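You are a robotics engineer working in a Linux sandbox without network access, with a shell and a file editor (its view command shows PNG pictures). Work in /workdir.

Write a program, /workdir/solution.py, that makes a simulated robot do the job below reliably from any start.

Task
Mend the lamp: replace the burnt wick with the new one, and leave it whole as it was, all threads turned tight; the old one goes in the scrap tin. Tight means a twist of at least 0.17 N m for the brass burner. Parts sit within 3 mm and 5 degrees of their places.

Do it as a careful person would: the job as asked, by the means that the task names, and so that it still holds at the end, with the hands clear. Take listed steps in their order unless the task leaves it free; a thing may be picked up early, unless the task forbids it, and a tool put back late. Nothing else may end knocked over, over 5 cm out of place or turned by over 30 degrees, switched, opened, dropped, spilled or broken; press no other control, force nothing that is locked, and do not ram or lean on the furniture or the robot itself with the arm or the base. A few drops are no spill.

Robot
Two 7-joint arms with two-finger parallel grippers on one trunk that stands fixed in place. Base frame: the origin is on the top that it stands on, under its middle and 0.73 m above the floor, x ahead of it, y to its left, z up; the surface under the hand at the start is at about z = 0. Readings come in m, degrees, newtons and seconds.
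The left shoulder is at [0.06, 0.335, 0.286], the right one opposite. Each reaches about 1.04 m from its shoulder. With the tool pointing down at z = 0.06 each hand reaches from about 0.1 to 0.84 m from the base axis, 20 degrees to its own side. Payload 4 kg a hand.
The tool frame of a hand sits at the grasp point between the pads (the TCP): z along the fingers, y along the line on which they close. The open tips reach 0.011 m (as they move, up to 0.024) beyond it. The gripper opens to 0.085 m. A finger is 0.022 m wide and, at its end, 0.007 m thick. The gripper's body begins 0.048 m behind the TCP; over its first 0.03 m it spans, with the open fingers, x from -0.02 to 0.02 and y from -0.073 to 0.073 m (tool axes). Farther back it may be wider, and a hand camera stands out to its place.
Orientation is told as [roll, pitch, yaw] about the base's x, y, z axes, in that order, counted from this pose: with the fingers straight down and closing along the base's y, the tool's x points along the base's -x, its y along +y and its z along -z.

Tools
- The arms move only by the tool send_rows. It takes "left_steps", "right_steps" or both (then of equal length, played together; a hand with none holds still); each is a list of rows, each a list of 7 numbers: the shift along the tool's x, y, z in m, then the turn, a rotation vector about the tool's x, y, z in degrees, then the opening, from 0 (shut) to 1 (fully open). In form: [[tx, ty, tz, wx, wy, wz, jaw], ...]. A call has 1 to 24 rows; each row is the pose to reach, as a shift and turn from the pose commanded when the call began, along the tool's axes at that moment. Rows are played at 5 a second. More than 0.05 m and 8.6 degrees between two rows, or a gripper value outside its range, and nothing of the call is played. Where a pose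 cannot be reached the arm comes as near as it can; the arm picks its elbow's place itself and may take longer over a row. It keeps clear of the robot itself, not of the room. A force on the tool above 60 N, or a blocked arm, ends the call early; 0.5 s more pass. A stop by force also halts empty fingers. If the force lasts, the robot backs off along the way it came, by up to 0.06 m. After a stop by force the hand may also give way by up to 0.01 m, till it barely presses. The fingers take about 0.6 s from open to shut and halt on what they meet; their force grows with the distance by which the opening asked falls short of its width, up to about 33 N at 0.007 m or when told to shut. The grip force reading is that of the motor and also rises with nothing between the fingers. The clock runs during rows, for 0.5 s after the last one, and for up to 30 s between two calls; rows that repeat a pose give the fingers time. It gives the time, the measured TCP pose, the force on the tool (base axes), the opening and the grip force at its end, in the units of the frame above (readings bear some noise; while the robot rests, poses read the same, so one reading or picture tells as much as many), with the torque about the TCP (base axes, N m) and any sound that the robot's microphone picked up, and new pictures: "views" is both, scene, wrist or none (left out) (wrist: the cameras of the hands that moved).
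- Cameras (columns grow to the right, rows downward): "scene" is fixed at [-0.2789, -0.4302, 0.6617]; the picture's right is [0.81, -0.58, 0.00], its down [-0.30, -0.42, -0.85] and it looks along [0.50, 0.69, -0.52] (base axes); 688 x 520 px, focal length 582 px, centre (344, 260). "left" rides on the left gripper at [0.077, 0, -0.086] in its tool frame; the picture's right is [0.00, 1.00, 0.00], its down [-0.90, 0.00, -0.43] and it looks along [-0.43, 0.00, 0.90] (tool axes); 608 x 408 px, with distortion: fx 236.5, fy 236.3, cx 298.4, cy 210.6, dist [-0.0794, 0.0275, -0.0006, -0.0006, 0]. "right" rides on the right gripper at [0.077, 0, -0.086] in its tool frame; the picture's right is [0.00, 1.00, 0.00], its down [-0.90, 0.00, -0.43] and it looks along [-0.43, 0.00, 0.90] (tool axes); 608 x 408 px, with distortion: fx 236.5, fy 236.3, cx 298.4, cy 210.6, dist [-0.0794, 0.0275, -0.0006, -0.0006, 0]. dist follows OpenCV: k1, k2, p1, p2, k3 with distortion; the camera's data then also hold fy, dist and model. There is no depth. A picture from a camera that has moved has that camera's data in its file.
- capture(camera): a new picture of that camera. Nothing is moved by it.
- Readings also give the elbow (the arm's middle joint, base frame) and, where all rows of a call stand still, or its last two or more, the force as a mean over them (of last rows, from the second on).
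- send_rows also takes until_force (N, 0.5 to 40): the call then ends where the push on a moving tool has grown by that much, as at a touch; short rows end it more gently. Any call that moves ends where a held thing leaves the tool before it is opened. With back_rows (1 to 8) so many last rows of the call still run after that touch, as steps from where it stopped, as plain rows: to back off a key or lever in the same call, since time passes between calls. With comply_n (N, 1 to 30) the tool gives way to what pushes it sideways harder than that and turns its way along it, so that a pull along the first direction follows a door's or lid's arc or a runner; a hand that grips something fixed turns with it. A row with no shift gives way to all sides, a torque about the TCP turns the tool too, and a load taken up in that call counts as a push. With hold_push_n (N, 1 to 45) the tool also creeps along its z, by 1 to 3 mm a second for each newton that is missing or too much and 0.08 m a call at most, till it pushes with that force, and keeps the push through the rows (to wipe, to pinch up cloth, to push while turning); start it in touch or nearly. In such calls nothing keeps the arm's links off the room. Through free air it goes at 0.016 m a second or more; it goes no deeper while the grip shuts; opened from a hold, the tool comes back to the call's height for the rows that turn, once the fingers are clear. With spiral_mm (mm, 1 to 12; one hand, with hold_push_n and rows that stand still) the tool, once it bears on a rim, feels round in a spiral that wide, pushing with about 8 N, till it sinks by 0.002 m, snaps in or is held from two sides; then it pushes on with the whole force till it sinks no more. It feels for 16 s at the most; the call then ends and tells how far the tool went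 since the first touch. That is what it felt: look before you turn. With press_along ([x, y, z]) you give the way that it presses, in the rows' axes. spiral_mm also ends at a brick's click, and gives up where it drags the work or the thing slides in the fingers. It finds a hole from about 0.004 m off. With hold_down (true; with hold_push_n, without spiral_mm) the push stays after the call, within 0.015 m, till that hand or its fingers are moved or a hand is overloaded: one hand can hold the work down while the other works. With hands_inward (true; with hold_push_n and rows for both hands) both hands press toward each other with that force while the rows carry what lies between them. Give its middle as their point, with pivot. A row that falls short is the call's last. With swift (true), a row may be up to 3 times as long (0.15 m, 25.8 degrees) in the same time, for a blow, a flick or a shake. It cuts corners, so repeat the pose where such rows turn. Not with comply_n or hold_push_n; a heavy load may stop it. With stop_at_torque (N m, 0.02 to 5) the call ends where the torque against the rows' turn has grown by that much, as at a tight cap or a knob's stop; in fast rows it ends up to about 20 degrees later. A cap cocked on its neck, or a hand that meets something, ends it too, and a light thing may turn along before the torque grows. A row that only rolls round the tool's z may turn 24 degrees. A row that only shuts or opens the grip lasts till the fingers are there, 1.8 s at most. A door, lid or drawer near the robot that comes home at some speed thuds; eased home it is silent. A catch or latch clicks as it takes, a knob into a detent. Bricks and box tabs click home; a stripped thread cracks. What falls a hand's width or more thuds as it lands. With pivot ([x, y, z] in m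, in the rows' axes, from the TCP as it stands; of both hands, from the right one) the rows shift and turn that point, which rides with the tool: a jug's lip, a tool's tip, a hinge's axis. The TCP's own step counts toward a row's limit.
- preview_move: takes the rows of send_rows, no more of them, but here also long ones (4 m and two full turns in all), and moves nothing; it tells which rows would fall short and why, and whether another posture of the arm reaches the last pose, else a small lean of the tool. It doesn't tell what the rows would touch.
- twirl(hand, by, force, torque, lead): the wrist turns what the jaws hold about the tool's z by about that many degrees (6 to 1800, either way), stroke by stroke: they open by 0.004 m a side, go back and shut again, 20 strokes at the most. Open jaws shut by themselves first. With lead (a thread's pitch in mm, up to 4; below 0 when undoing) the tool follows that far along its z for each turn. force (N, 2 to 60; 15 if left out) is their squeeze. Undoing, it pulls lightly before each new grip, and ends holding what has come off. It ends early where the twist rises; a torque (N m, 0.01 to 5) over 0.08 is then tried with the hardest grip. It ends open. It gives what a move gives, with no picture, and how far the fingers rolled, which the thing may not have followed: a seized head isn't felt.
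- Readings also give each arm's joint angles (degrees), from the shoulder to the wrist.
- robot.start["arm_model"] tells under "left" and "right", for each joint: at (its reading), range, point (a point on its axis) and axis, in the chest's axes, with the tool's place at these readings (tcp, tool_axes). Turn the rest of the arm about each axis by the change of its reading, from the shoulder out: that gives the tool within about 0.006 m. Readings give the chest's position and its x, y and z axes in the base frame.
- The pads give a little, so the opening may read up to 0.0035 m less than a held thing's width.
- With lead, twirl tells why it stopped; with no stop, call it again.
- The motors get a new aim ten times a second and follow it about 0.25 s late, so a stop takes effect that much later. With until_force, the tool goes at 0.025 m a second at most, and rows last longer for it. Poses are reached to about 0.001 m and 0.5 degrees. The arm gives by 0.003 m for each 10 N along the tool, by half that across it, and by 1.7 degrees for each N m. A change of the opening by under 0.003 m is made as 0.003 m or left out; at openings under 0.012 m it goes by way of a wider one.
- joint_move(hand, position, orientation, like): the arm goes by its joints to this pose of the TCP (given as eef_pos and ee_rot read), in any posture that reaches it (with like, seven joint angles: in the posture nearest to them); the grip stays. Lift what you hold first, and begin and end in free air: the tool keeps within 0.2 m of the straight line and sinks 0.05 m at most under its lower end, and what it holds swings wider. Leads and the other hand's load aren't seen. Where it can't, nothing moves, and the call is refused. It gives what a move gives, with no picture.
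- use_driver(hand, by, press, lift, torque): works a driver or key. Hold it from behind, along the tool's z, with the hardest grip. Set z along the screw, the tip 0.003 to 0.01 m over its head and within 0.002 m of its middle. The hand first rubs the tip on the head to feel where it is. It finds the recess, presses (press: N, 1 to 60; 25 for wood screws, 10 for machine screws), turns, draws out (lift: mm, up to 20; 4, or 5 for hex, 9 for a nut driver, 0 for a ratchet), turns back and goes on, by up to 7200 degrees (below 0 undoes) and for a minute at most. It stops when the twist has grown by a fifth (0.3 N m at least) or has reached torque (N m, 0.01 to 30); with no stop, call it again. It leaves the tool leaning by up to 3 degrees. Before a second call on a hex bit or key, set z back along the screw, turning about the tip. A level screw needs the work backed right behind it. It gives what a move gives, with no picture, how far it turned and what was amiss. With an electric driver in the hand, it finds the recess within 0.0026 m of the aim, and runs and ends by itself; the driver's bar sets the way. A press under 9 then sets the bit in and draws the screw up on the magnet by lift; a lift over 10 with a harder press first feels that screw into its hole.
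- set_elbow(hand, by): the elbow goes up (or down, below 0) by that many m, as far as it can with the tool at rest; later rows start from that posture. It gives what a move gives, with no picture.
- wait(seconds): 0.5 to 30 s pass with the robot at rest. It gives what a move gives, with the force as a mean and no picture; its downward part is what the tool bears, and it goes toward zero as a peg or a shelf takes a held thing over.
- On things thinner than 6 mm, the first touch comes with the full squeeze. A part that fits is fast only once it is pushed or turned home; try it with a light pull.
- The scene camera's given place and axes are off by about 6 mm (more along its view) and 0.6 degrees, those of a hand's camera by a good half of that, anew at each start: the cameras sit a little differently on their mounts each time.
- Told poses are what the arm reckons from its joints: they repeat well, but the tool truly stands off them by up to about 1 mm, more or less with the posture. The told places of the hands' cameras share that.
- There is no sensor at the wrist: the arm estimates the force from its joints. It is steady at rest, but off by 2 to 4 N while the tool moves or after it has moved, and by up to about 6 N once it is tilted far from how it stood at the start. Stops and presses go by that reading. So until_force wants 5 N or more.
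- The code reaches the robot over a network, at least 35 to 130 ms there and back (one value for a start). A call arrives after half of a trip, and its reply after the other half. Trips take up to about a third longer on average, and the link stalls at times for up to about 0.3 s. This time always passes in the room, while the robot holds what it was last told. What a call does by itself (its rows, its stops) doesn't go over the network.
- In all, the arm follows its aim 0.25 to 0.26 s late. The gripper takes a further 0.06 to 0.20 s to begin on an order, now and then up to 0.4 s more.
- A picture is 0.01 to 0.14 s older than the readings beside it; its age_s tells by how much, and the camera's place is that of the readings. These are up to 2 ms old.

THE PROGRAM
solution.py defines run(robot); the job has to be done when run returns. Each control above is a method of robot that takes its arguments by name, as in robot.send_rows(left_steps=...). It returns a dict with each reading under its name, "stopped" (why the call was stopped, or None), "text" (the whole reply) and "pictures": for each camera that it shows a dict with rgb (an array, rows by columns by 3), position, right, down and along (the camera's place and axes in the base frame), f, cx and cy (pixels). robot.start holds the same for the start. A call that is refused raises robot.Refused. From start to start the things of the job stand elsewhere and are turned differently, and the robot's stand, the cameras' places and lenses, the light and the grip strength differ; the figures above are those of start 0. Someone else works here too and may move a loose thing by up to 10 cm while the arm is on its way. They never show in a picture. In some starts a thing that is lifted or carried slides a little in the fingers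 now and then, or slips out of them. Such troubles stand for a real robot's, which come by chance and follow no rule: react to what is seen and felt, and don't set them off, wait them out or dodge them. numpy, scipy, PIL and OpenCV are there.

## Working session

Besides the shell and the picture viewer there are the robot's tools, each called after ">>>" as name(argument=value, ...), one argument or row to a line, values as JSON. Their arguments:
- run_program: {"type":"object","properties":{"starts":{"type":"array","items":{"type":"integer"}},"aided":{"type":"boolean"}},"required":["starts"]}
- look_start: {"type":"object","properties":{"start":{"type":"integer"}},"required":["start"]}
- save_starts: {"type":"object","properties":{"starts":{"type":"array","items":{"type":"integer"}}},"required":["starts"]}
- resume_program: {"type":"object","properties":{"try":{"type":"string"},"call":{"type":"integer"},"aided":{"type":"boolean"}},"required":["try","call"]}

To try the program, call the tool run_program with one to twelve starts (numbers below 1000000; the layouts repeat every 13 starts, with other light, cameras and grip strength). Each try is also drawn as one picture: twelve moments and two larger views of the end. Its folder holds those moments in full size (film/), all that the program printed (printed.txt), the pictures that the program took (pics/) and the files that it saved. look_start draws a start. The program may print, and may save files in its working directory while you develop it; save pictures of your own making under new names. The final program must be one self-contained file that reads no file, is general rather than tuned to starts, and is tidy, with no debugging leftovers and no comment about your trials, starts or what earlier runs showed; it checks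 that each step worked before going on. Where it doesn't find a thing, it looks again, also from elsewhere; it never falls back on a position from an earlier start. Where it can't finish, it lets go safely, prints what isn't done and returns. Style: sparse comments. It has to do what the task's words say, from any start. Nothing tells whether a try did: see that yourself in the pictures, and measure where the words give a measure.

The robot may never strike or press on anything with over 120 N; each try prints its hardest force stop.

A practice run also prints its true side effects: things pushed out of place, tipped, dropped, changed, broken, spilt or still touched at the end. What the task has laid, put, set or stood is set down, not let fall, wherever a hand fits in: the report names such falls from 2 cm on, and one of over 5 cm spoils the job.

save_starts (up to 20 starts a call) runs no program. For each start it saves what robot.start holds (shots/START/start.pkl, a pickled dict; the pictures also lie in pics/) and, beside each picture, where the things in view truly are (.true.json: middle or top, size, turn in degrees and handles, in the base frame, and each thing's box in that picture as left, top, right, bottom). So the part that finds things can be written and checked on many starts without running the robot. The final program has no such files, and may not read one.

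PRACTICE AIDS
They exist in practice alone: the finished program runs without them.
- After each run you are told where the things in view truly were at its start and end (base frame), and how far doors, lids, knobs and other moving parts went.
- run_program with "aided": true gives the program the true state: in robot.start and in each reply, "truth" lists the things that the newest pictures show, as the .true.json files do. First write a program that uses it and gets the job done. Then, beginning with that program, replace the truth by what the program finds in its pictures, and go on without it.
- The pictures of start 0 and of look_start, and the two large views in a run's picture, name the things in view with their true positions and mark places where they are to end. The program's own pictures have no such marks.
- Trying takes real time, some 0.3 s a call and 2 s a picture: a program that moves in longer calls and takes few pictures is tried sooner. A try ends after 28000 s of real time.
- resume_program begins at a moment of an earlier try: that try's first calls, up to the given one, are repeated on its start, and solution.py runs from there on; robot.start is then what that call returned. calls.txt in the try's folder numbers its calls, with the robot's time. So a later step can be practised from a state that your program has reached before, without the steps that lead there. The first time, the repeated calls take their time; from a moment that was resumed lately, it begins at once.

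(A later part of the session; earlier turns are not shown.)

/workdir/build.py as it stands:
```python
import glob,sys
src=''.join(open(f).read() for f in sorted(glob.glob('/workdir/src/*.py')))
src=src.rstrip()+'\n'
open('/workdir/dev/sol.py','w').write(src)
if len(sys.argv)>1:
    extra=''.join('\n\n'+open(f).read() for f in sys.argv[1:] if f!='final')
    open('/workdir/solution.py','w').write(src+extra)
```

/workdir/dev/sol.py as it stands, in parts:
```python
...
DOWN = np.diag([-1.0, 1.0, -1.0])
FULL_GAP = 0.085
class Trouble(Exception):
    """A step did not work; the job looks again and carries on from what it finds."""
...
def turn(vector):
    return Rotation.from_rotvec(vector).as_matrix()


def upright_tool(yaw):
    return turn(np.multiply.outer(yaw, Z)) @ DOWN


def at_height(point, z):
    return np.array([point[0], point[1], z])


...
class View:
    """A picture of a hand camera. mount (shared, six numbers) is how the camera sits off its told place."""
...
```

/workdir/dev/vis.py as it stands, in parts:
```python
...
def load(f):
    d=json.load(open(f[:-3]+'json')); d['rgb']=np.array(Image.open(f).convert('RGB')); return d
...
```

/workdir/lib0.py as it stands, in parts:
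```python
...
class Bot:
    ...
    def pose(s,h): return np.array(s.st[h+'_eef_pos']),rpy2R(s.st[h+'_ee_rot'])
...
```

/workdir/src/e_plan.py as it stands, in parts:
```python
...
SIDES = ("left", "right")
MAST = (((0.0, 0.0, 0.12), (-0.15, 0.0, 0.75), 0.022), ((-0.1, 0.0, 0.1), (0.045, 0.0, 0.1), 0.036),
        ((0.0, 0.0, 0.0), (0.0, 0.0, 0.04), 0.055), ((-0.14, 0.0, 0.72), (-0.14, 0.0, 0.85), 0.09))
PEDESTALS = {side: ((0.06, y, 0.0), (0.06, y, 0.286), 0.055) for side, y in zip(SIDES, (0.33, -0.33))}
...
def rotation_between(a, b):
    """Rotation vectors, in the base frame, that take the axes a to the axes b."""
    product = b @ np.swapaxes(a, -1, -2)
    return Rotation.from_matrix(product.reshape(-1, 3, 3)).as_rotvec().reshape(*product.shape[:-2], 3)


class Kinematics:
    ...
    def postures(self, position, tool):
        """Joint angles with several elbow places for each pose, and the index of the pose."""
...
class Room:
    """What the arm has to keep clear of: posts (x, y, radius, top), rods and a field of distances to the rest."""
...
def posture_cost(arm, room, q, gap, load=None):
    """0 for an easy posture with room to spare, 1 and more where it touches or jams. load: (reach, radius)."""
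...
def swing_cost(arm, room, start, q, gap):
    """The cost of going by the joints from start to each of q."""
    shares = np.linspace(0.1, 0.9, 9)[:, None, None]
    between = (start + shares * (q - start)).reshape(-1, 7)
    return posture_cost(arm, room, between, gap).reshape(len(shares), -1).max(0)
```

```bash
cd /workdir
cat > src/f_hands.py <<'EOF'
# ---------------------------------------------------------------- the robot's controls

class Hand:
    """One arm with its gripper and camera. readings is shared between the two."""

    def __init__(self, robot, side, readings):
        self.robot, self.side, self.readings = robot, side, readings
        self.arm = Kinematics(readings["arm_model"][side], np.array(readings["chest position"]),
                              np.array(readings["chest axes"]))
        self.mount = np.zeros(6)
        self.calibrated = False
        self.opening = 1.0

    def read(self, name):
        return np.array(self.readings[f"{self.side}_{name}"], float)

    @property
    def position(self):
        return self.read("eef_pos")

    @property
    def tool(self):
        return Rotation.from_euler("xyz", self.read("ee_rot"), degrees=True).as_matrix() @ DOWN

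    @property
    def joints(self):
        return np.radians(self.read("joint angles"))

    @property
    def gap(self):
        return float(self.read("finger_gap"))

    def call(self, control, **arguments):
        """Gives why the call was stopped, or an empty text."""
        reply = getattr(self.robot, control)(**arguments)
        self.readings.update(reply)
        return reply["stopped"] or ""

    def row(self, position, tool):
        now = self.tool
        steps = np.concatenate([(position - self.position) @ now, np.degrees(rotation_between(now, tool) @ now)])
        return np.append(steps, self.opening)

    def play(self, rows, **options):
        return self.call("send_rows", **{f"{self.side}_steps": np.array(rows).tolist()}, **options)

    def glide(self, position, tool=None, step=0.04, **options):
        """Goes straight to the pose. Gives why it was stopped, or an empty text."""
        tool = self.tool if tool is None else tool
        for _ in range(4):
            row = self.row(position, tool)
            count = int(max(np.linalg.norm(row[:3]) / step, np.linalg.norm(row[3:6]) / 8)) + 1
            stopped = self.play([np.append(row[:6] * k / count, self.opening) for k in range(1, min(count, 24) + 1)], **options)
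            if stopped or count <= 24:
                break
        return stopped

    def move(self, position, tool=None, step=0.04):
        stopped = self.glide(position, tool, step)
        if stopped:
            raise Trouble(stopped)
        if np.linalg.norm(self.position - position) > 0.006:
            raise Trouble(f"the {self.side} hand fell short")

    def settle(self, position, tool):
        """Takes out what is left of the way, in free air."""
        for _ in range(5):
            row = self.row(position, tool)
            if np.linalg.norm(row[:3]) < 0.00025 and np.linalg.norm(row[3:6]) < 0.25:
                break
            self.move(position, tool, 0.01)

    def grip(self, gap):
        self.opening = float(np.clip(gap / FULL_GAP, 0, 1))
        self.play([[0, 0, 0, 0, 0, 0, self.opening]])

    def can_follow(self, positions, tools):
        rows = [self.row(position, tool).tolist() for position, tool in zip(positions, tools)]
        try:
            return "fall short" not in self.robot.preview_move(**{f"{self.side}_steps": rows})["text"]
        except self.robot.Refused:
            return False

    def swing_to(self, q, position, tool):
        orientation = Rotation.from_matrix(tool @ DOWN).as_euler("xyz", degrees=True)
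        try:
            stopped = self.call("joint_move", hand=self.side, position=position.tolist(),
                                orientation=orientation.tolist(), like=np.degrees(q).tolist())
        except self.robot.Refused:
            return False
        if stopped:
            raise Trouble(stopped)
        return True

    def view(self, picture):
        return View(picture, self.position, self.tool, self.gap, self.mount)

    def look(self):
        return self.view(self.robot.capture(camera=self.side)["pictures"][self.side])


EOF
cat > dev/collect.py <<'EOF'
def run(robot):
    import pickle
    rd=dict(robot.start); H={s:Hand(robot,s,rd) for s in SIDES}; h=H['left']; o=H['right']
    L=np.array([0.328,-0.057,0]); W=np.array([0.158,-0.121,0])
    o.move(np.array([0.25,-0.42,0.5]))
    log=[]
    def snap(tag):
        r=robot.capture(camera='left'); log.append((tag,r['pictures']['left'],h.position,h.tool,h.gap,r['truth'])); pickle.dump(log,open('log.pkl','wb'))
    room=Room([(*L[:2],.06,.1),(*L[:2],.026,.28),(0.21,0.45,0.2,0.27)],[PEDESTALS['left'],PEDESTALS['right'],*MAST,((0.06,-.33,.286),(0.1,-.35,.7),.06),((.25,-.42,.5),(.25,-.42,.8),.08)],np.ones((2,2,2)))
    def go(p,T):
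        q,_=h.arm.postures(p[None],T[None])
        if not len(q): print('no ik'); return False
        c=np.maximum(posture_cost(h.arm,room,q,.085),swing_cost(h.arm,room,h.joints,q,.085))+0.05*np.abs(q-h.joints).max(1); k=np.argmin(c)
        if c[k]>0.9: print('costly',c[k].round(2)); return False
        t=rd['clock']; ok=h.swing_to(q[k],p,T)
        print('go',ok,c[k].round(2),'dt',round(rd['clock']-t,1),'dq',np.degrees(h.joints-q[k]).round(0),'dp',((h.position-p)*1000).round(1))
        return ok
    def views(tag,target,spec):
        for yaw,pitch,back,dx in spec:
            T=upright_tool(np.radians(yaw))@turn(np.radians(pitch)*Y)
            p=target-back*T[:,2]-dx*T[:,0]
            if go(p,T): snap(tag)
    S1=[(y,0,b,dx) for y,b,dx in ((0,.05,0),(-60,.05,.03),(-120,.05,0),(180,.06,.04),(120,.05,0),(60,.05,.03))]
    S2=[(60,30,.09,0),(0,-30,.09,0),(-90,30,.09,0),(-90,-30,.09,0)]
    views('whole',L+.278*Z,S1)
    T=upright_tool(0.0); C=np.array([0.40,0.12,0]); B=np.array([0.26,0.10,0]); O=np.array([0.19,0.04,0])
    def put(P,z,up):
        h.move(at_height(h.position,up),step=.02); snap('up'); h.move(P+up*Z,step=.02); h.move(P+(z+.012)*Z,step=.02); h.glide(P+(z-.01)*Z,until_force=6); snap('down'); h.grip(.085); h.move(P+.26*Z)
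    go(L+.33*Z,T); h.move(L+.255*Z); h.settle(L+.255*Z,T); h.grip(0); snap('grip chimney'); put(C,.127,.305)
    room.posts[1]=(*L[:2],.026,.17); room.posts.append((*C[:2],.022,.15))
    views('burner on',L+.166*Z,S1+S2)
    go(L+.22*Z,T); h.settle(L+.22*Z,T)
    for step,n in ((.004,1),(.004,1),(.004,1),(.004,3),(.01,2),(.004,5)):
        p=h.position; h.play([[0,0,step*k,0,0,0,1] for k in range(1,n+1)]); print('down',step,n,((h.position-L)*1000).round(1),h.read('ee_rot'),h.read('wrist_force'))
    h.move(L+.138*Z); h.settle(L+.138*Z,T); snap('pre'); h.grip(0); snap('grip burner')
    t=rd['clock']; print(h.call('twirl',hand='left',by=-1080,force=20,lead=-2),rd['clock']-t,rd.get('fingers rolled'),rd.get('strokes'),h.position,h.read('ee_rot'),h.read('wrist_force')); snap('off')
    h.opening=0
    put(B,.026,.21)
    views('old on',L+.166*Z,S1+S2[:2])
    go(L+.22*Z,T); h.grip(.05); h.move(L+.16*Z); h.settle(L+.16*Z,T); h.grip(0); snap('grip old'); put(O,.04,.22)
    views('bare',L+.166*Z,S1+S2)
    S3=[(0,0,.05,0),(-90,0,.05,0.02),(90,0,.05,0),(180,0,.05,.02),(90,30,.07,0),(-90,-30,.07,0)]
    for tag,P in (('chimney',C+.15*Z),('burner',B+.046*Z),('new',W+.046*Z)):
        h.move(at_height(h.position,.27)); go(P*[1,1,0]+.27*Z,T)
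        views(tag,P,S3 if tag!='new' else S3[:3]+S3[4:])
EOF
python3 build.py dev/collect.py
```

```text
(no output)
```

>>> run_program(
  starts=[10],
  aided=true,
)

```text
start 10: the program crashed; ended at 285 s after 100 calls; force stops 0; side effects: paraffin wick old is still touched; picture: runs/012_start10/film.png
truly, at the start (base frame, m): oil lamp base middle [0.328, -0.057, 0.081], turned -85.0 degrees; new wick middle [0.158, -0.121, 0.023], turned -114.0 degrees; glass chimney middle [0.328, -0.057, 0.203], turned -85.0 degrees; brass burner middle [0.328, -0.057, 0.135], turned -85.0 degrees; burnt wick middle [0.328, -0.057, 0.143], turned -85.0 degrees; paraffin scrap top [0.02, -0.17, 0.004], turned 73.0 degrees
truly, at the end (base frame, m): oil lamp base middle [0.329, -0.086, 0.081], turned -110.0 degrees; new wick middle [0.158, -0.121, 0.023], turned -114.0 degrees; glass chimney middle [0.399, 0.121, 0.075], turned -85.0 degrees; brass burner middle [0.262, 0.097, 0.023], turned 55.0 degrees; burnt wick middle [0.329, -0.085, 0.143], turned -154.0 degrees; paraffin scrap top [0.02, -0.17, 0.004], turned 73.0 degrees; scrap tin middle [0.02, -0.17, 0.013], turned 73.0 degrees; lamp leaflet middle [0.303, 0.375, 0.133], turned -76.0 degrees
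p [-0.5 -0.3 -0.2]
go True 0.06 dt 3.9 dq [ 0. -0.  0. -0. -0.  0.  0.] dp [-0.1  0.1 -0.1]
go True 0.29 dt 15.5 dq [ 2. -1.  4.  0. -3. -1.  2.] dp [-0.2  0.2 -0.1]
go True 0.05 dt 3.7 dq [-0.  0. -1. -0.  1.  0. -1.] dp [-0.3 -0.1 -0.2]
go True 0.05 dt 3.8 dq [ 1. -2.  4. -0. -3. -2.  2.] dp [-0.1 -0.4 -0. ]
go True 0.06 dt 3.9 dq [ 0. -0.  1.  0. -0. -0.  0.] dp [ 0.  -0.2 -0.1]
go True 0.03 dt 2.4 dq [ 0. -1.  1. -0. -1.  0.  1.] dp [ 0.5  0.5 -0. ]
go True 0.56 dt 3.5 dq [ 0. -2.  3. -0. -2. -2.  1.] dp [-0.3  0.   0.3]
go True 0.5 dt 11.6 dq [ 1. -0.  3. -0. -2. -0.  1.] dp [ 0.6 -0.4 -0.1]
go True 0.12 dt 5.1 dq [ 2. -1.  3. -0. -4.  0.  4.] dp [-0.2  0.1  0.2]
go True 0.19 dt 12.1 dq [ 0. -0.  1.  0. -1. -1.  0.] dp [-0.5 -0.1 -0.1]
down 0.004 1 [ -0.5  -0.5 215.5] [ 0.  -0.4 -0.4] [ 0.5 -0.6  0.1]
down 0.004 1 [ -0.4  -0.7 211.6] [ 0.  -0.4 -0.4] [ 1.1  1.1 -0.6]
down 0.004 1 [ -0.4  -0.8 207.7] [ 0.  -0.4 -0.4] [-0.5 -1.2 -0.7]
down 0.004 3 [ -0.6  -0.7 195.8] [ 0.  -0.3 -0.4] [ 0.8 -0.1  0.6]
down 0.01 2 [  0.   -0.5 175.3] [ 0.  -0.4 -0.4] [ 0.6  0.  -0.5]
down 0.004 5 [-1.000e-01 -2.000e-01  1.552e+02] [ 0.  -0.4 -0.4] [ 0.7 -0.3  0.1]
 69.69999999999999 -851.0 6 [ 0.3289 -0.0571  0.1423] [ -0.5  -0.5 -49.6] [ 1.3 -1.1 -0.5]
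go True 0.26 dt 15.9 dq [ 0. -0.  0.  0. -0. -0.  0.] dp [ 0.1  0.  -0. ]
go True 0.33 dt 15.5 dq [ 1.  0.  1. -0. -1.  0.  1.] dp [-0.2  0.2 -0. ]
go True 0.05 dt 3.9 dq [-0. -0. -0. -0. -0.  0.  0.] dp [-0.1  0.3  0.1]
go True 0.05 dt 3.9 dq [ 0. -0.  0.  0. -0.  0.  0.] dp [0.5 0.3 0.1]
go True 0.05 dt 3.6 dq [-1. -0. -1.  0.  1. -0. -0.] dp [ 0.2  0.  -0.3]
go True 0.06 dt 4.2 dq [-2. -0. -3.  0.  2. -0. -2.] dp [-0.1  0.   0.2]
go True 0.03 dt 2.8 dq [-3.  0. -4. -0.  2. -0. -1.] dp [0.2 0.4 0.2]
go True 0.24 dt 5.8 dq [ 0. -2.  3. -0. -2. -2.  1.] dp [-0.3  0.2  0.4]
go True 0.06 dt 3.1 dq [ 0. -0.  1. -0. -1. -0.  1.] dp [0.5 0.  0.7]
Traceback (most recent call last):
  File "solution.py", line 572, in run
    go(L+.22*Z,T); h.grip(.05); h.move(L+.16*Z); h.settle(L+.16*Z,T); h.grip(0); snap('grip old'); put(O,.04,.22)
                                ~~~~~~^^^^^^^^^
  File "solution.py", line 494, in move
    raise Trouble(f"the {self.side} hand fell short")
<run_path>.Trouble: the left hand fell short
```

```bash
cd /workdir; d=$(ls -d runs/*start10 | tail -1); ls $d; grep -v '^go True' $d/printed.txt | cut -c1-200; grep '^go True' $d/printed.txt | head -8
```

```text
calls.txt
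film
film.png
log.pkl
pics
printed.txt
solution.py
down 0.004 1 [ -0.5  -0.5 215.5] [ 0.  -0.4 -0.4] [ 0.5 -0.6  0.1]
down 0.004 1 [ -0.4  -0.7 211.6] [ 0.  -0.4 -0.4] [ 1.1  1.1 -0.6]
down 0.004 1 [ -0.4  -0.8 207.7] [ 0.  -0.4 -0.4] [-0.5 -1.2 -0.7]
down 0.004 3 [ -0.6  -0.7 195.8] [ 0.  -0.3 -0.4] [ 0.8 -0.1  0.6]
down 0.01 2 [  0.   -0.5 175.3] [ 0.  -0.4 -0.4] [ 0.6  0.  -0.5]
down 0.004 5 [-1.000e-01 -2.000e-01  1.552e+02] [ 0.  -0.4 -0.4] [ 0.7 -0.3  0.1]
 69.69999999999999 -851.0 6 [ 0.3289 -0.0571  0.1423] [ -0.5  -0.5 -49.6] [ 1.3 -1.1 -0.5]
Traceback (most recent call last):
  File "solution.py", line 572, in run
    go(L+.22*Z,T); h.grip(.05); h.move(L+.16*Z); h.settle(L+.16*Z,T); h.grip(0); snap('grip old'); put(O,.04,.22)
                                ~~~~~~^^^^^^^^^
  File "solution.py", line 494, in move
    raise Trouble(f"the {self.side} hand fell short")
<run_path>.Trouble: the left hand fell short
go True 0.07 dt 2.2 dq [-1.  0. -2. -0.  1.  0. -0.] dp [ 0.1 -0.2  0.2]
go True 0.29 dt 3.2 dq [-0. -0. -0.  0.  0. -0. -0.] dp [-0.1  0.6 -0.3]
go True 0.27 dt 16.1 dq [-1.  1. -3.  0.  2.  0. -1.] dp [ 0.1 -0.1  0.3]
go True 0.04 dt 3.5 dq [ 0. -0.  1. -0. -1. -0.  1.] dp [ 0.5  0.3 -0.1]
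go True 0.05 dt 4.2 dq [ 1. -1.  3.  0. -2. -1.  1.] dp [ 0.3  0.3 -0.5]
go True 0.05 dt 4.0 dq [ 0. -1.  2.  0. -2. -1.  1.] dp [-0.6 -0.1  0.1]
go True 0.05 dt 4.1 dq [ 0. -0.  0.  0. -0. -0.  0.] dp [-0.2  0.  -0.4]
go True 0.03 dt 2.5 dq [-0. -0.  0.  0. -1. -0.  0.] dp [-0.5 -0.3 -0.2]
```

```bash
cd /workdir; python3 -c "
import pickle,numpy as np
log=pickle.load(open('runs/012_start10/log.pkl','rb'))
for i,(tag,pic,p,T,g,tr) in enumerate(log):
    t={x['name']:x for x in tr}
    if i>16: print(i,tag,p.round(4),g,[(n[:6],t[n]['centre'],t[n]['yaw'],t[n]['tilt']) for n in ('oil lamp base','brass burner') if n in t])
"; tail -5 runs/012_start10/calls.txt; grep -n twirl runs/012_start10/calls.txt
```

```text
17 burner on [ 0.3286 -0.1024  0.2438] 0.0847 [('oil la', [0.328, -0.057, 0.081], -85.0, 0), ('brass ', [0.328, -0.057, 0.135], -85.0, 0)]
18 burner on [ 0.3278 -0.0119  0.2441] 0.0847 [('oil la', [0.328, -0.057, 0.081], -85.0, 0), ('brass ', [0.328, -0.057, 0.135], -85.0, 0)]
19 pre [ 0.3281 -0.057   0.1377] 0.0847 [('oil la', [0.328, -0.057, 0.081], -85.0, 0), ('brass ', [0.328, -0.057, 0.135], -85.0, 0)]
20 grip burner [ 0.328  -0.0576  0.1382] 0.0507 [('oil la', [0.328, -0.057, 0.081], -85.0, 0), ('brass ', [0.328, -0.057, 0.135], -85.0, 0)]
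21 off [ 0.3289 -0.0571  0.1423] 0.064 [('oil la', [0.328, -0.057, 0.081], -85.0, 0), ('brass ', [0.328, -0.057, 0.138], 47.0, 0)]
22 up [ 0.3284 -0.0574  0.2102] 0.0492 [('oil la', [0.323, -0.052, 0.081], -84.0, 0), ('brass ', [0.324, -0.052, 0.188], 55.0, 4)]
23 down [0.2596 0.1013 0.0322] 0.0492 [('oil la', [0.329, -0.087, 0.081], -110.0, 0), ('brass ', [0.262, 0.098, 0.024], 55.0, 1)]
24 old on [ 0.3281 -0.057   0.216 ] 0.0847 [('oil la', [0.329, -0.087, 0.081], -110.0, 0), ('brass ', [0.262, 0.097, 0.023], 55.0, 0)]
25 old on [ 0.3428 -0.0828  0.216 ] 0.0847 [('oil la', [0.329, -0.087, 0.081], -110.0, 0), ('brass ', [0.262, 0.097, 0.023], 55.0, 0)]
26 old on [ 0.3279 -0.0567  0.2161] 0.0847 [('oil la', [0.329, -0.087, 0.081], -110.0, 0), ('brass ', [0.262, 0.097, 0.023], 55.0, 0)]
27 old on [ 0.2885 -0.0567  0.2261] 0.0847 [('oil la', [0.329, -0.087, 0.081], -110.0, 0), ('brass ', [0.262, 0.097, 0.023], 55.0, 0)]
28 old on [ 0.3282 -0.057   0.2157] 0.0847 [('oil la', [0.329, -0.087, 0.081], -110.0, 0), ('brass ', [0.262, 0.097, 0.023], 55.0, 0)]
29 old on [ 0.3429 -0.031   0.2162] 0.0847 [('oil la', [0.329, -0.087, 0.081], -110.0, 0), ('brass ', [0.262, 0.097, 0.023], 55.0, 0)]
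30 old on [ 0.3507 -0.0176  0.2441] 0.0847 [('oil la', [0.329, -0.087, 0.081], -110.0, 0), ('brass ', [0.262, 0.097, 0.023], 55.0, 0)]
31 old on [ 0.2827 -0.0568  0.2443] 0.0847 [('oil la', [0.329, -0.087, 0.081], -110.0, 0), ('brass ', [0.262, 0.097, 0.023], 55.0, 0)]
96 279.5 s joint_move
97 279.7 s capture
98 282.6 s joint_move
99 283.8 s send_rows
100 284.9 s send_rows
72:72 212.0 s twirl
```

View /workdir/runs/012_start10/film.png

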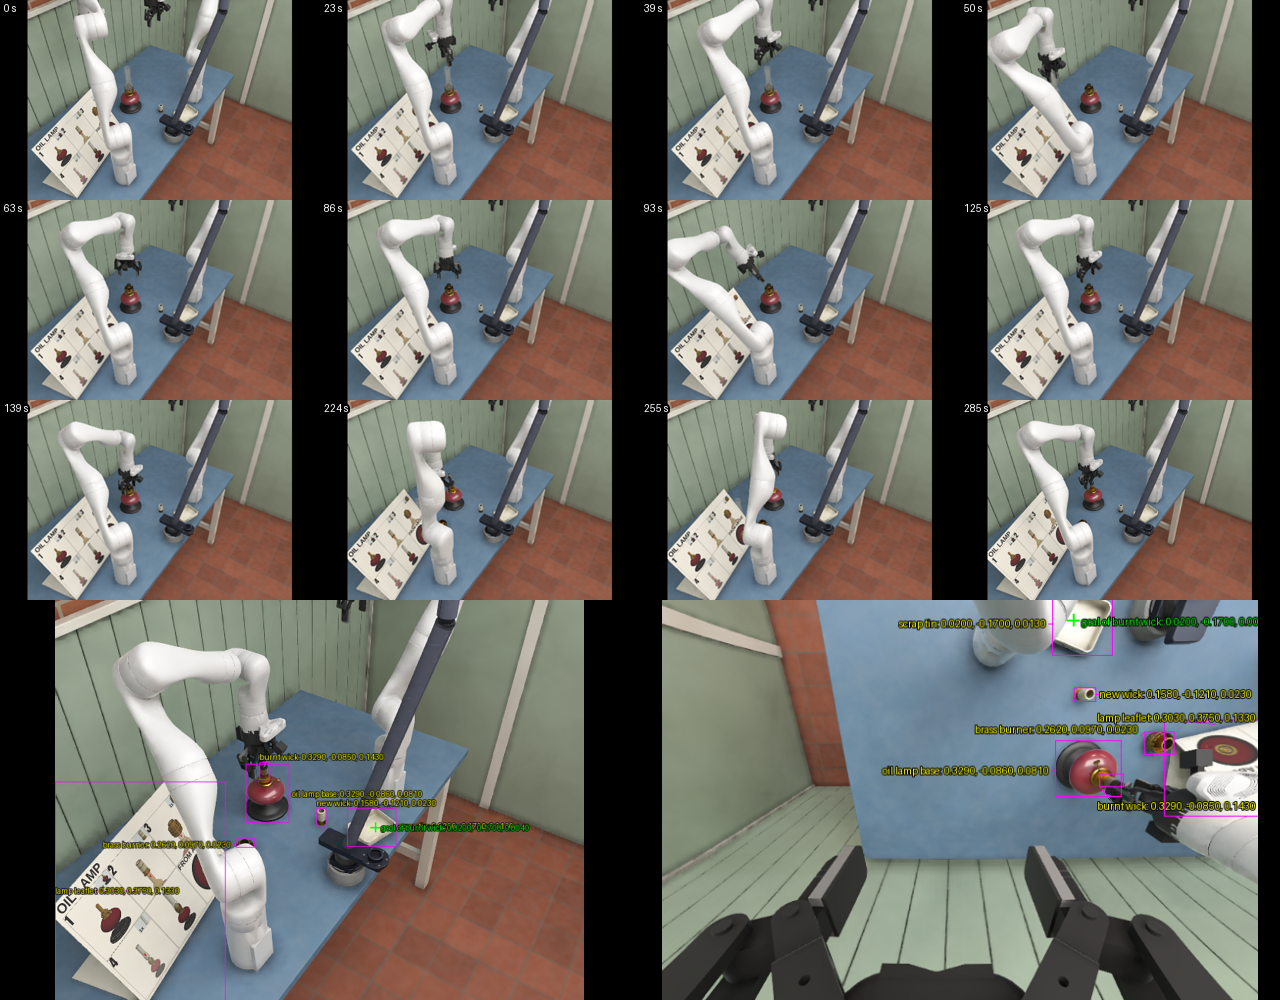

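```bash
cd /workdir && ls -la . src dev runs
```

```text
.:
total 80
drwxr-xr-x  9 agent agent  4096 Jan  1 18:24 .
drwxr-xr-x 22 root  root   4096 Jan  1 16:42 ..
-rw-r--r--  1 agent agent   308 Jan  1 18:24 build.py
drwxr-xr-x  2 agent agent  4096 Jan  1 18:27 dev
-rw-r--r--  1 agent agent  2013 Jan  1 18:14 lib0.py
-rw-r--r--  1 agent agent   513 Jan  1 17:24 mont.py
drwxr-xr-x  2 agent agent  4096 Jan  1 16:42 pics
drwxr-xr-x 12 agent agent  4096 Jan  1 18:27 runs
drwxr-xr-x 35 agent agent  4096 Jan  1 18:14 shots
-rw-r--r--  1 agent agent 27877 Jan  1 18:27 solution.py
drwxr-xr-x  2 agent agent  4096 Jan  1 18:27 src
drwxr-xr-x  3 agent agent  4096 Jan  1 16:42 start0
drwxr-xr-x  2 agent agent  4096 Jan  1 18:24 tmp

dev:
total 60
drwxr-xr-x 2 agent agent  4096 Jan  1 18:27 .
drwxr-xr-x 9 agent agent  4096 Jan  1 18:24 ..
-rw-r--r-- 1 agent agent  3201 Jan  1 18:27 collect.py
-rw-r--r-- 1 agent agent   497 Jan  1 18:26 layouts.py
-rw-r--r-- 1 agent agent 24674 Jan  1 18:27 sol.py
-rw-r--r-- 1 agent agent   876 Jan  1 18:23 t1.py
-rw-r--r-- 1 agent agent  1181 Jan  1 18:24 t2.py
-rw-r--r-- 1 agent agent  1110 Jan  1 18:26 t3.py
-rw-r--r-- 1 agent agent  3870 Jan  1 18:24 vis.py

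runs:
total 48
drwxr-xr-x 12 agent agent 4096 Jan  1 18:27 .
drwxr-xr-x  9 agent agent 4096 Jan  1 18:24 ..
drwxr-xr-x  3 agent agent 4096 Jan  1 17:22 002_start1
drwxr-xr-x  4 agent agent 4096 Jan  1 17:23 003_start0
drwxr-xr-x  4 agent agent 4096 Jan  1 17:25 004_start0
drwxr-xr-x  4 agent agent 4096 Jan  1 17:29 005_start0
drwxr-xr-x  4 agent agent 4096 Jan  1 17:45 006_start0
drwxr-xr-x  4 agent agent 4096 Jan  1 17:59 007_start0
drwxr-xr-x  4 agent agent 4096 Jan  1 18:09 008_start0
drwxr-xr-x  4 agent agent 4096 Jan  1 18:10 009_start0
drwxr-xr-x  4 agent agent 4096 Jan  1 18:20 011_start0
drwxr-xr-x  4 agent agent 4096 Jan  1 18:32 012_start10

src:
total 44
drwxr-xr-x 2 agent agent 4096 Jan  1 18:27 .
drwxr-xr-x 9 agent agent 4096 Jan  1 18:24 ..
-rw-r--r-- 1 agent agent 1016 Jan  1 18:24 a_head.py
-rw-r--r-- 1 agent agent 2010 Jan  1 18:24 b_shapes.py
-rw-r--r-- 1 agent agent 9569 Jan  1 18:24 c_view.py
-rw-r--r-- 1 agent agent   63 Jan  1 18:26 d_find.py
-rw-r--r-- 1 agent agent 8076 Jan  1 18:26 e_plan.py
-rw-r--r-- 1 agent agent 3942 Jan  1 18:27 f_hands.py
```

```bash
cd /workdir && cat src/a_head.py src/b_shapes.py src/c_view.py src/d_find.py
```

```text
"""Mend the oil lamp: chimney and burner off, wicks swapped, burner and chimney on."""
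from dataclasses import dataclass, replace

import cv2
import numpy as np
from scipy import ndimage
from scipy.spatial.transform import Rotation

X, Y, Z = np.eye(3)
DOWN = np.diag([-1.0, 1.0, -1.0])
FULL_GAP = 0.085


class Trouble(Exception):
    """A step did not work; the job looks again and carries on from what it finds."""


class GiveUp(Exception):
    """The job cannot be finished."""


def unit(v):
    return v / np.maximum(np.linalg.norm(v, axis=-1, keepdims=True), 1e-12)


def turn(vector):
    return Rotation.from_rotvec(vector).as_matrix()


def upright_tool(yaw):
    return turn(np.multiply.outer(yaw, Z)) @ DOWN


def at_height(point, z):
    return np.array([point[0], point[1], z])


def frame_along(axis):
    """Columns: two directions across the axis, then the axis."""
    first = unit(np.cross(Y if abs(axis[1]) < 0.9 else X, axis))
    return np.column_stack([first, np.cross(axis, first), axis])


# ---------------------------------------------------------------- the parts

@dataclass(frozen=True)
class Shape:
    """A solid of revolution, in m from its foot.

    edges: (kind, measures, shade), where the shade falls off outward across the edge.
    solids: (bottom, top, radius) of cylinders that hide what lies behind them.
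    """
    edges: tuple
    solids: tuple
    height: float
    radius: float


@dataclass(frozen=True)
class Body:
    shape: Shape
    foot: np.ndarray
    axis: np.ndarray

    def point(self, height):
        return self.foot + height * self.axis


LAMP = Shape(
    edges=(("rim", (0.004, 0.064), "dark"),
           ("ball", (0.072, 0.052, 0.032), "red"),
           ("rim", (0.112, 0.020), "any"),
           ("rim", (0.162, 0.006), "light")),
    solids=((0.062, 0.082, 0.051), (0.050, 0.094, 0.040), (0.094, 0.1115, 0.019), (0.112, 0.160, 0.007)),
    height=0.162, radius=0.064)
NEW_WICK = Shape(
    edges=(("rim", (0.046, 0.0113), "light"),
           ("rim", (0.046, 0.0083), "dark"),
           ("side", (0.012, 0.044, 0.0113, 0.0113), "warm"),
           ("rim", (0.001, 0.0135), "brass"),
           ("rim", (0.010, 0.0113), "blue")),
    solids=((0.0, 0.0455, 0.0108),), height=0.046, radius=0.0135)
OLD_WICK = Shape(
    edges=(("rim", (0.046, 0.0113), "dark"),
           ("side", (0.012, 0.044, 0.0113, 0.0113), "dark"),
           ("rim", (0.001, 0.0135), "brass")),
    solids=((0.0, 0.0455, 0.0108),), height=0.046, radius=0.0135)
BURNER = Shape(
    edges=(("rim", (0.046, 0.0142), "any"),
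           ("rim", (0.046, 0.0120), "dark"),
           ("rim", (0.012, 0.0255), "any")),
    solids=((0.0, 0.012, 0.019), (0.012, 0.030, 0.0245), (0.030, 0.0455, 0.0137)), height=0.046, radius=0.0255)
CHIMNEY = Shape(
    edges=(("rim", (0.150, 0.0177), "warm"),
           ("rim", (0.150, 0.0162), "cool"),
           ("side", (0.060, 0.145, 0.0177, 0.0177), "warm"),
           ("rim", (0.000, 0.0205), "warm")),
    solids=(), height=0.150, radius=0.0215)


# ---------------------------------------------------------------- pictures

SHADES = {"light": (0.33, 0.34, 0.33), "dark": (-0.33, -0.34, -0.33), "red": (0.8, -0.8, 0.0),
          "brass": (0.4, 0.4, -0.8), "blue": (0.0, 0.0, 1.0), "warm": (1.0, 0.0, 0.0), "cool": (-1.0, 0.0, 0.0)}


def sample(image, uv):
    flat = uv.reshape(-1, 2).astype(np.float32)
    count = len(flat)
    flat = np.resize(flat, (count // 1024 + 1, 1024, 2))
    values = cv2.remap(image, flat, None, cv2.INTER_LINEAR, borderMode=cv2.BORDER_REPLICATE)
    return values.reshape(-1, *image.shape[2:])[:count].reshape(*uv.shape[:-1], *image.shape[2:])


def tip_reach(gap):
    return 0.011 + 0.013 * (1.0 - min(gap / FULL_GAP, 1.0) ** 2.5)


class View:
    """A picture of a hand camera. mount (shared, six numbers) is how the camera sits off its told place."""

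    def __init__(self, picture, tool_position, tool_axes, gap, mount):
        self.image = cv2.GaussianBlur(picture["rgb"].astype(np.float32), (0, 0), 0.6)
        self.told_centre = np.array(picture["position"], float)
        self.told_axes = np.array([picture["right"], picture["down"], picture["along"]], float).T
        self.focal = np.array([picture["f"], picture.get("fy", picture["f"])])
        self.middle = np.array([picture["cx"], picture["cy"]])
        self.dist = np.array(picture.get("dist", np.zeros(5)), float)
        self.tool_position, self.tool_axes, self.mount = tool_position, tool_axes, mount
        self.open = self._beside_fingers(gap)

    @property
    def centre(self):
        return self.told_centre + self.told_axes @ self.mount[:3]

    def project(self, points):
        local = (points - self.centre) @ (self.told_axes @ turn(self.mount[3:]))
        depth = np.maximum(local[..., 2], 1e-3)
        x, y = np.clip(local[..., 0] / depth, -3, 3), np.clip(local[..., 1] / depth, -3, 3)
        k1, k2, p1, p2, k3 = self.dist
        rr = x * x + y * y
        scale = 1 + rr * (k1 + rr * (k2 + rr * k3))
        bent = np.stack([x * scale + 2 * p1 * x * y + p2 * (rr + 2 * x * x),
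                         y * scale + 2 * p2 * x * y + p1 * (rr + 2 * y * y)], -1)
        return bent * self.focal + self.middle

    def shows(self, uv):
        return sample(self.open, uv) > 0.5

    def _beside_fingers(self, gap):
        mask = np.ones(self.image.shape[:2], np.float32)
        mask[:3], mask[-3:], mask[:, :3], mask[:, -3:] = 0, 0, 0, 0
        half, tip = gap / 2, tip_reach(gap)
        pad = [(0.0115, y, z) for y in (half, half + 0.009) for z in (tip, tip - 0.038)]
        pad.append((0.008, half + 0.018, tip - 0.02))
        links = [(0.02, half + 0.003, tip - 0.04), (0.014, half + 0.034, tip - 0.038), (0.014, 0.074, -0.075),
                 (0.02, 0.004, -0.075), (0.02, 0.04, -0.085)]
        palm = [(0.0, y, -0.046) for y in (0.0, 0.02)] + [(0.03, y, -0.052) for y in (0.0, 0.03)]
        palm += [(0.03, y, -0.09) for y in (0.0, 0.04)]
        for part in (pad, links, palm):
            for side in (1, -1):
                corners = np.array([(s * x, side * y, z) for x, y, z in part for s in (1, -1)])
                uv = self.project(self.tool_position + corners @ self.tool_axes.T)
                cv2.fillConvexPoly(mask, cv2.convexHull(np.clip(uv, -3000, 3000).astype(np.int32)), 0.0)
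        return cv2.erode(mask, np.ones((3, 3), np.uint8))


def edge_points(kind, measures, eye):
    """Points of one edge as seen from the eye, with their tangents and outward directions (body frame)."""
    angle = np.arange(48) * np.pi / 24
    ring = np.stack([np.cos(angle), np.sin(angle), 0 * angle], -1)
    if kind == "rim":
        return ring * measures[1] + measures[0] * Z, np.cross(Z, ring), ring
    if kind == "ball":
        middle, scale = measures[0] * Z, np.array([measures[1], measures[1], measures[2]])
        sight = (eye - middle) / scale
        across = ring @ frame_along(unit(sight)).T
        inverse = 1 / (sight @ sight)
        points = middle + scale * (sight * inverse + np.sqrt(1 - inverse) * across)
        return points, scale * np.cross(unit(sight), across), scale * across
    z0, z1, r0, r1 = measures
    slope = (r1 - r0) / (z1 - z0)
    facing = (r0 + slope * (eye[2] - z0)) / max(np.hypot(eye[0], eye[1]), 1e-6)
    angle = np.arctan2(eye[1], eye[0]) + np.arccos(np.clip(facing, -1, 1)) * np.repeat([1, -1], 12)
    ring = np.stack([np.cos(angle), np.sin(angle), 0 * angle], -1)
    z = np.tile(np.linspace(z0, z1, 12), 2)[:, None]
    points = ring * (r0 + slope * (z - z0)) + z * Z
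    keep = np.full(24, abs(facing) < 0.9)
    return points[keep], (Z + slope * ring)[keep], ring[keep]


def hidden(points, eye, bodies):
    result = np.zeros(points.shape[:-1], bool)
    for body in bodies:
        frame = frame_along(body.axis)
        start = (points - body.foot) @ frame
        way = (eye - points) @ frame
        rise = np.where(np.abs(way[..., 2]) < 1e-9, 1e-9, way[..., 2])
        nearest = -np.sum(start[..., :2] * way[..., :2], -1) / (np.sum(way[..., :2] ** 2, -1) + 1e-12)
        for bottom, top, radius in body.shape.solids:
            a, b = (bottom - start[..., 2]) / rise, (top - start[..., 2]) / rise
            low, high = np.maximum(np.minimum(a, b), 0), np.minimum(np.maximum(a, b), 1)
            t = np.minimum(np.maximum(nearest, low), high)
            result |= (low < high) & (np.linalg.norm(start[..., :2] + t[..., None] * way[..., :2], axis=-1) < radius)
    return result


def trace(view, body, edge, others, reach):
    """Looks across one edge of the body. Gives its visible points, picture normals, found places and strengths."""
    kind, measures, shade = edge
    frame = frame_along(body.axis)
    points, tangents, outward = (v @ frame.T for v in edge_points(kind, measures, (view.centre - body.foot) @ frame))
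    points = points + body.foot
    uv = view.project(points)
    normals = unit(view.project(points + 1e-4 * unit(tangents)) - uv)[:, ::-1] * [1, -1]
    normals *= np.sign(np.sum(normals * (view.project(points + 1e-4 * unit(outward)) - uv), -1))[:, None]
    seen = view.shows(uv + 2 * normals) & view.shows(uv - 2 * normals)
    seen &= ~hidden(points + 0.001 * unit(outward), view.centre, [body, *others])
    points, uv, normals = points[seen], uv[seen], normals[seen]
    steps = np.arange(-reach - 1.0, reach + 1.01, 0.5)
    colours = sample(view.image, uv[:, None] + steps[:, None] * normals[:, None])
    drop = colours[:, :-2] - colours[:, 2:]
    drop = np.linalg.norm(drop, axis=-1) / np.sqrt(3) if shade == "any" else drop @ SHADES[shade]
    left, mid, right = drop[:, :-2], drop[:, 1:-1], drop[:, 2:]
    merit = np.where((mid >= left) & (mid > right) & (mid > 0), np.sqrt(np.abs(mid)), 0.0)
    merit = merit * np.exp(-(steps[2:-2] / reach) ** 2)
    rows, best = np.arange(len(uv)), np.argmax(merit, 1)
    a, b, c = left[rows, best], mid[rows, best], right[rows, best]
    offset = steps[2:-2][best] + 0.25 * (a - c) / np.minimum(a - 2 * b + c, -1e-6)
    strength = np.where(merit[rows, best] > 0, b, 0.0)
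    return points, normals, np.sum(uv * normals, -1) + np.where(strength > 0, offset, 0.0), strength


def moved(body, twist):
    """The body shifted by twist[:3] and turned by twist[3:] about its middle."""
    half = body.shape.height / 2
    axis = turn(twist[3:]) @ body.axis
    return replace(body, foot=body.point(half) + twist[:3] - half * axis, axis=axis)


def shift(direction, spread):
    return np.concatenate([direction * spread, np.zeros(3)])


def swing(direction, spread):
    return np.concatenate([np.zeros(3), direction * spread])


ON_TABLE = (shift(X, 0.02), shift(Y, 0.02))
MOUNT_SPREAD = np.array([0.003] * 3 + [0.006] * 3)


def fit(views, body, freedoms=ON_TABLE, others=(), reaches=(6, 6, 4, 3, 2, 2), calibrate=False):
    """Lays the body's edges on the pictures. Gives the body and the share of its edges that were found."""
    basis, mount = np.array(freedoms), views[0].mount
    count = len(basis)
    state = np.concatenate([np.zeros(count), mount / MOUNT_SPREAD if calibrate else []])
    start, support = body, 0.0
    for reach in reaches:
        traces = [[np.concatenate(column) for column in
                   zip(*(trace(view, body, edge, others, reach) for edge in body.shape.edges))] for view in views]
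        found, strength = (np.concatenate([t[k] for t in traces]) for k in (2, 3))
        if len(found) < 12:
            return body, 0.0
        middle = body.point(body.shape.height / 2)

        def predict(change):
            twist = change[:count] @ basis
            if calibrate:
                mount[:] = (state + change)[count:] * MOUNT_SPREAD
            return np.concatenate([np.sum(view.project(t[0] + twist[:3] + np.cross(twist[3:], t[0] - middle)) * t[1], -1)
                                   for view, t in zip(views, traces)])

        now = predict(np.zeros(len(state)))
        slopes = np.column_stack([(predict(step) - now) / 1e-3 for step in 1e-3 * np.eye(len(state))])
        change = np.zeros(len(state))
        for scale in (reach / 2, reach / 4, reach / 4):
            error = found - now - slopes @ change
            weight = 0.5 * np.minimum(strength / 10, 1) ** 2 / (1 + (error / scale) ** 2) ** 2
            change = np.linalg.solve((slopes.T * weight) @ slopes + np.eye(len(state)),
                                     (slopes.T * weight) @ (found - now) - state)
        support = np.mean((np.abs(found - predict(change)) < 1.0) & (strength > 2.5))
        state = state + change
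        body = moved(start, state[:count] @ basis)
    return body, support


FIELD_CORNER, FIELD_CELL = np.array([-0.3, -0.7, 0.0]), 0.01
```

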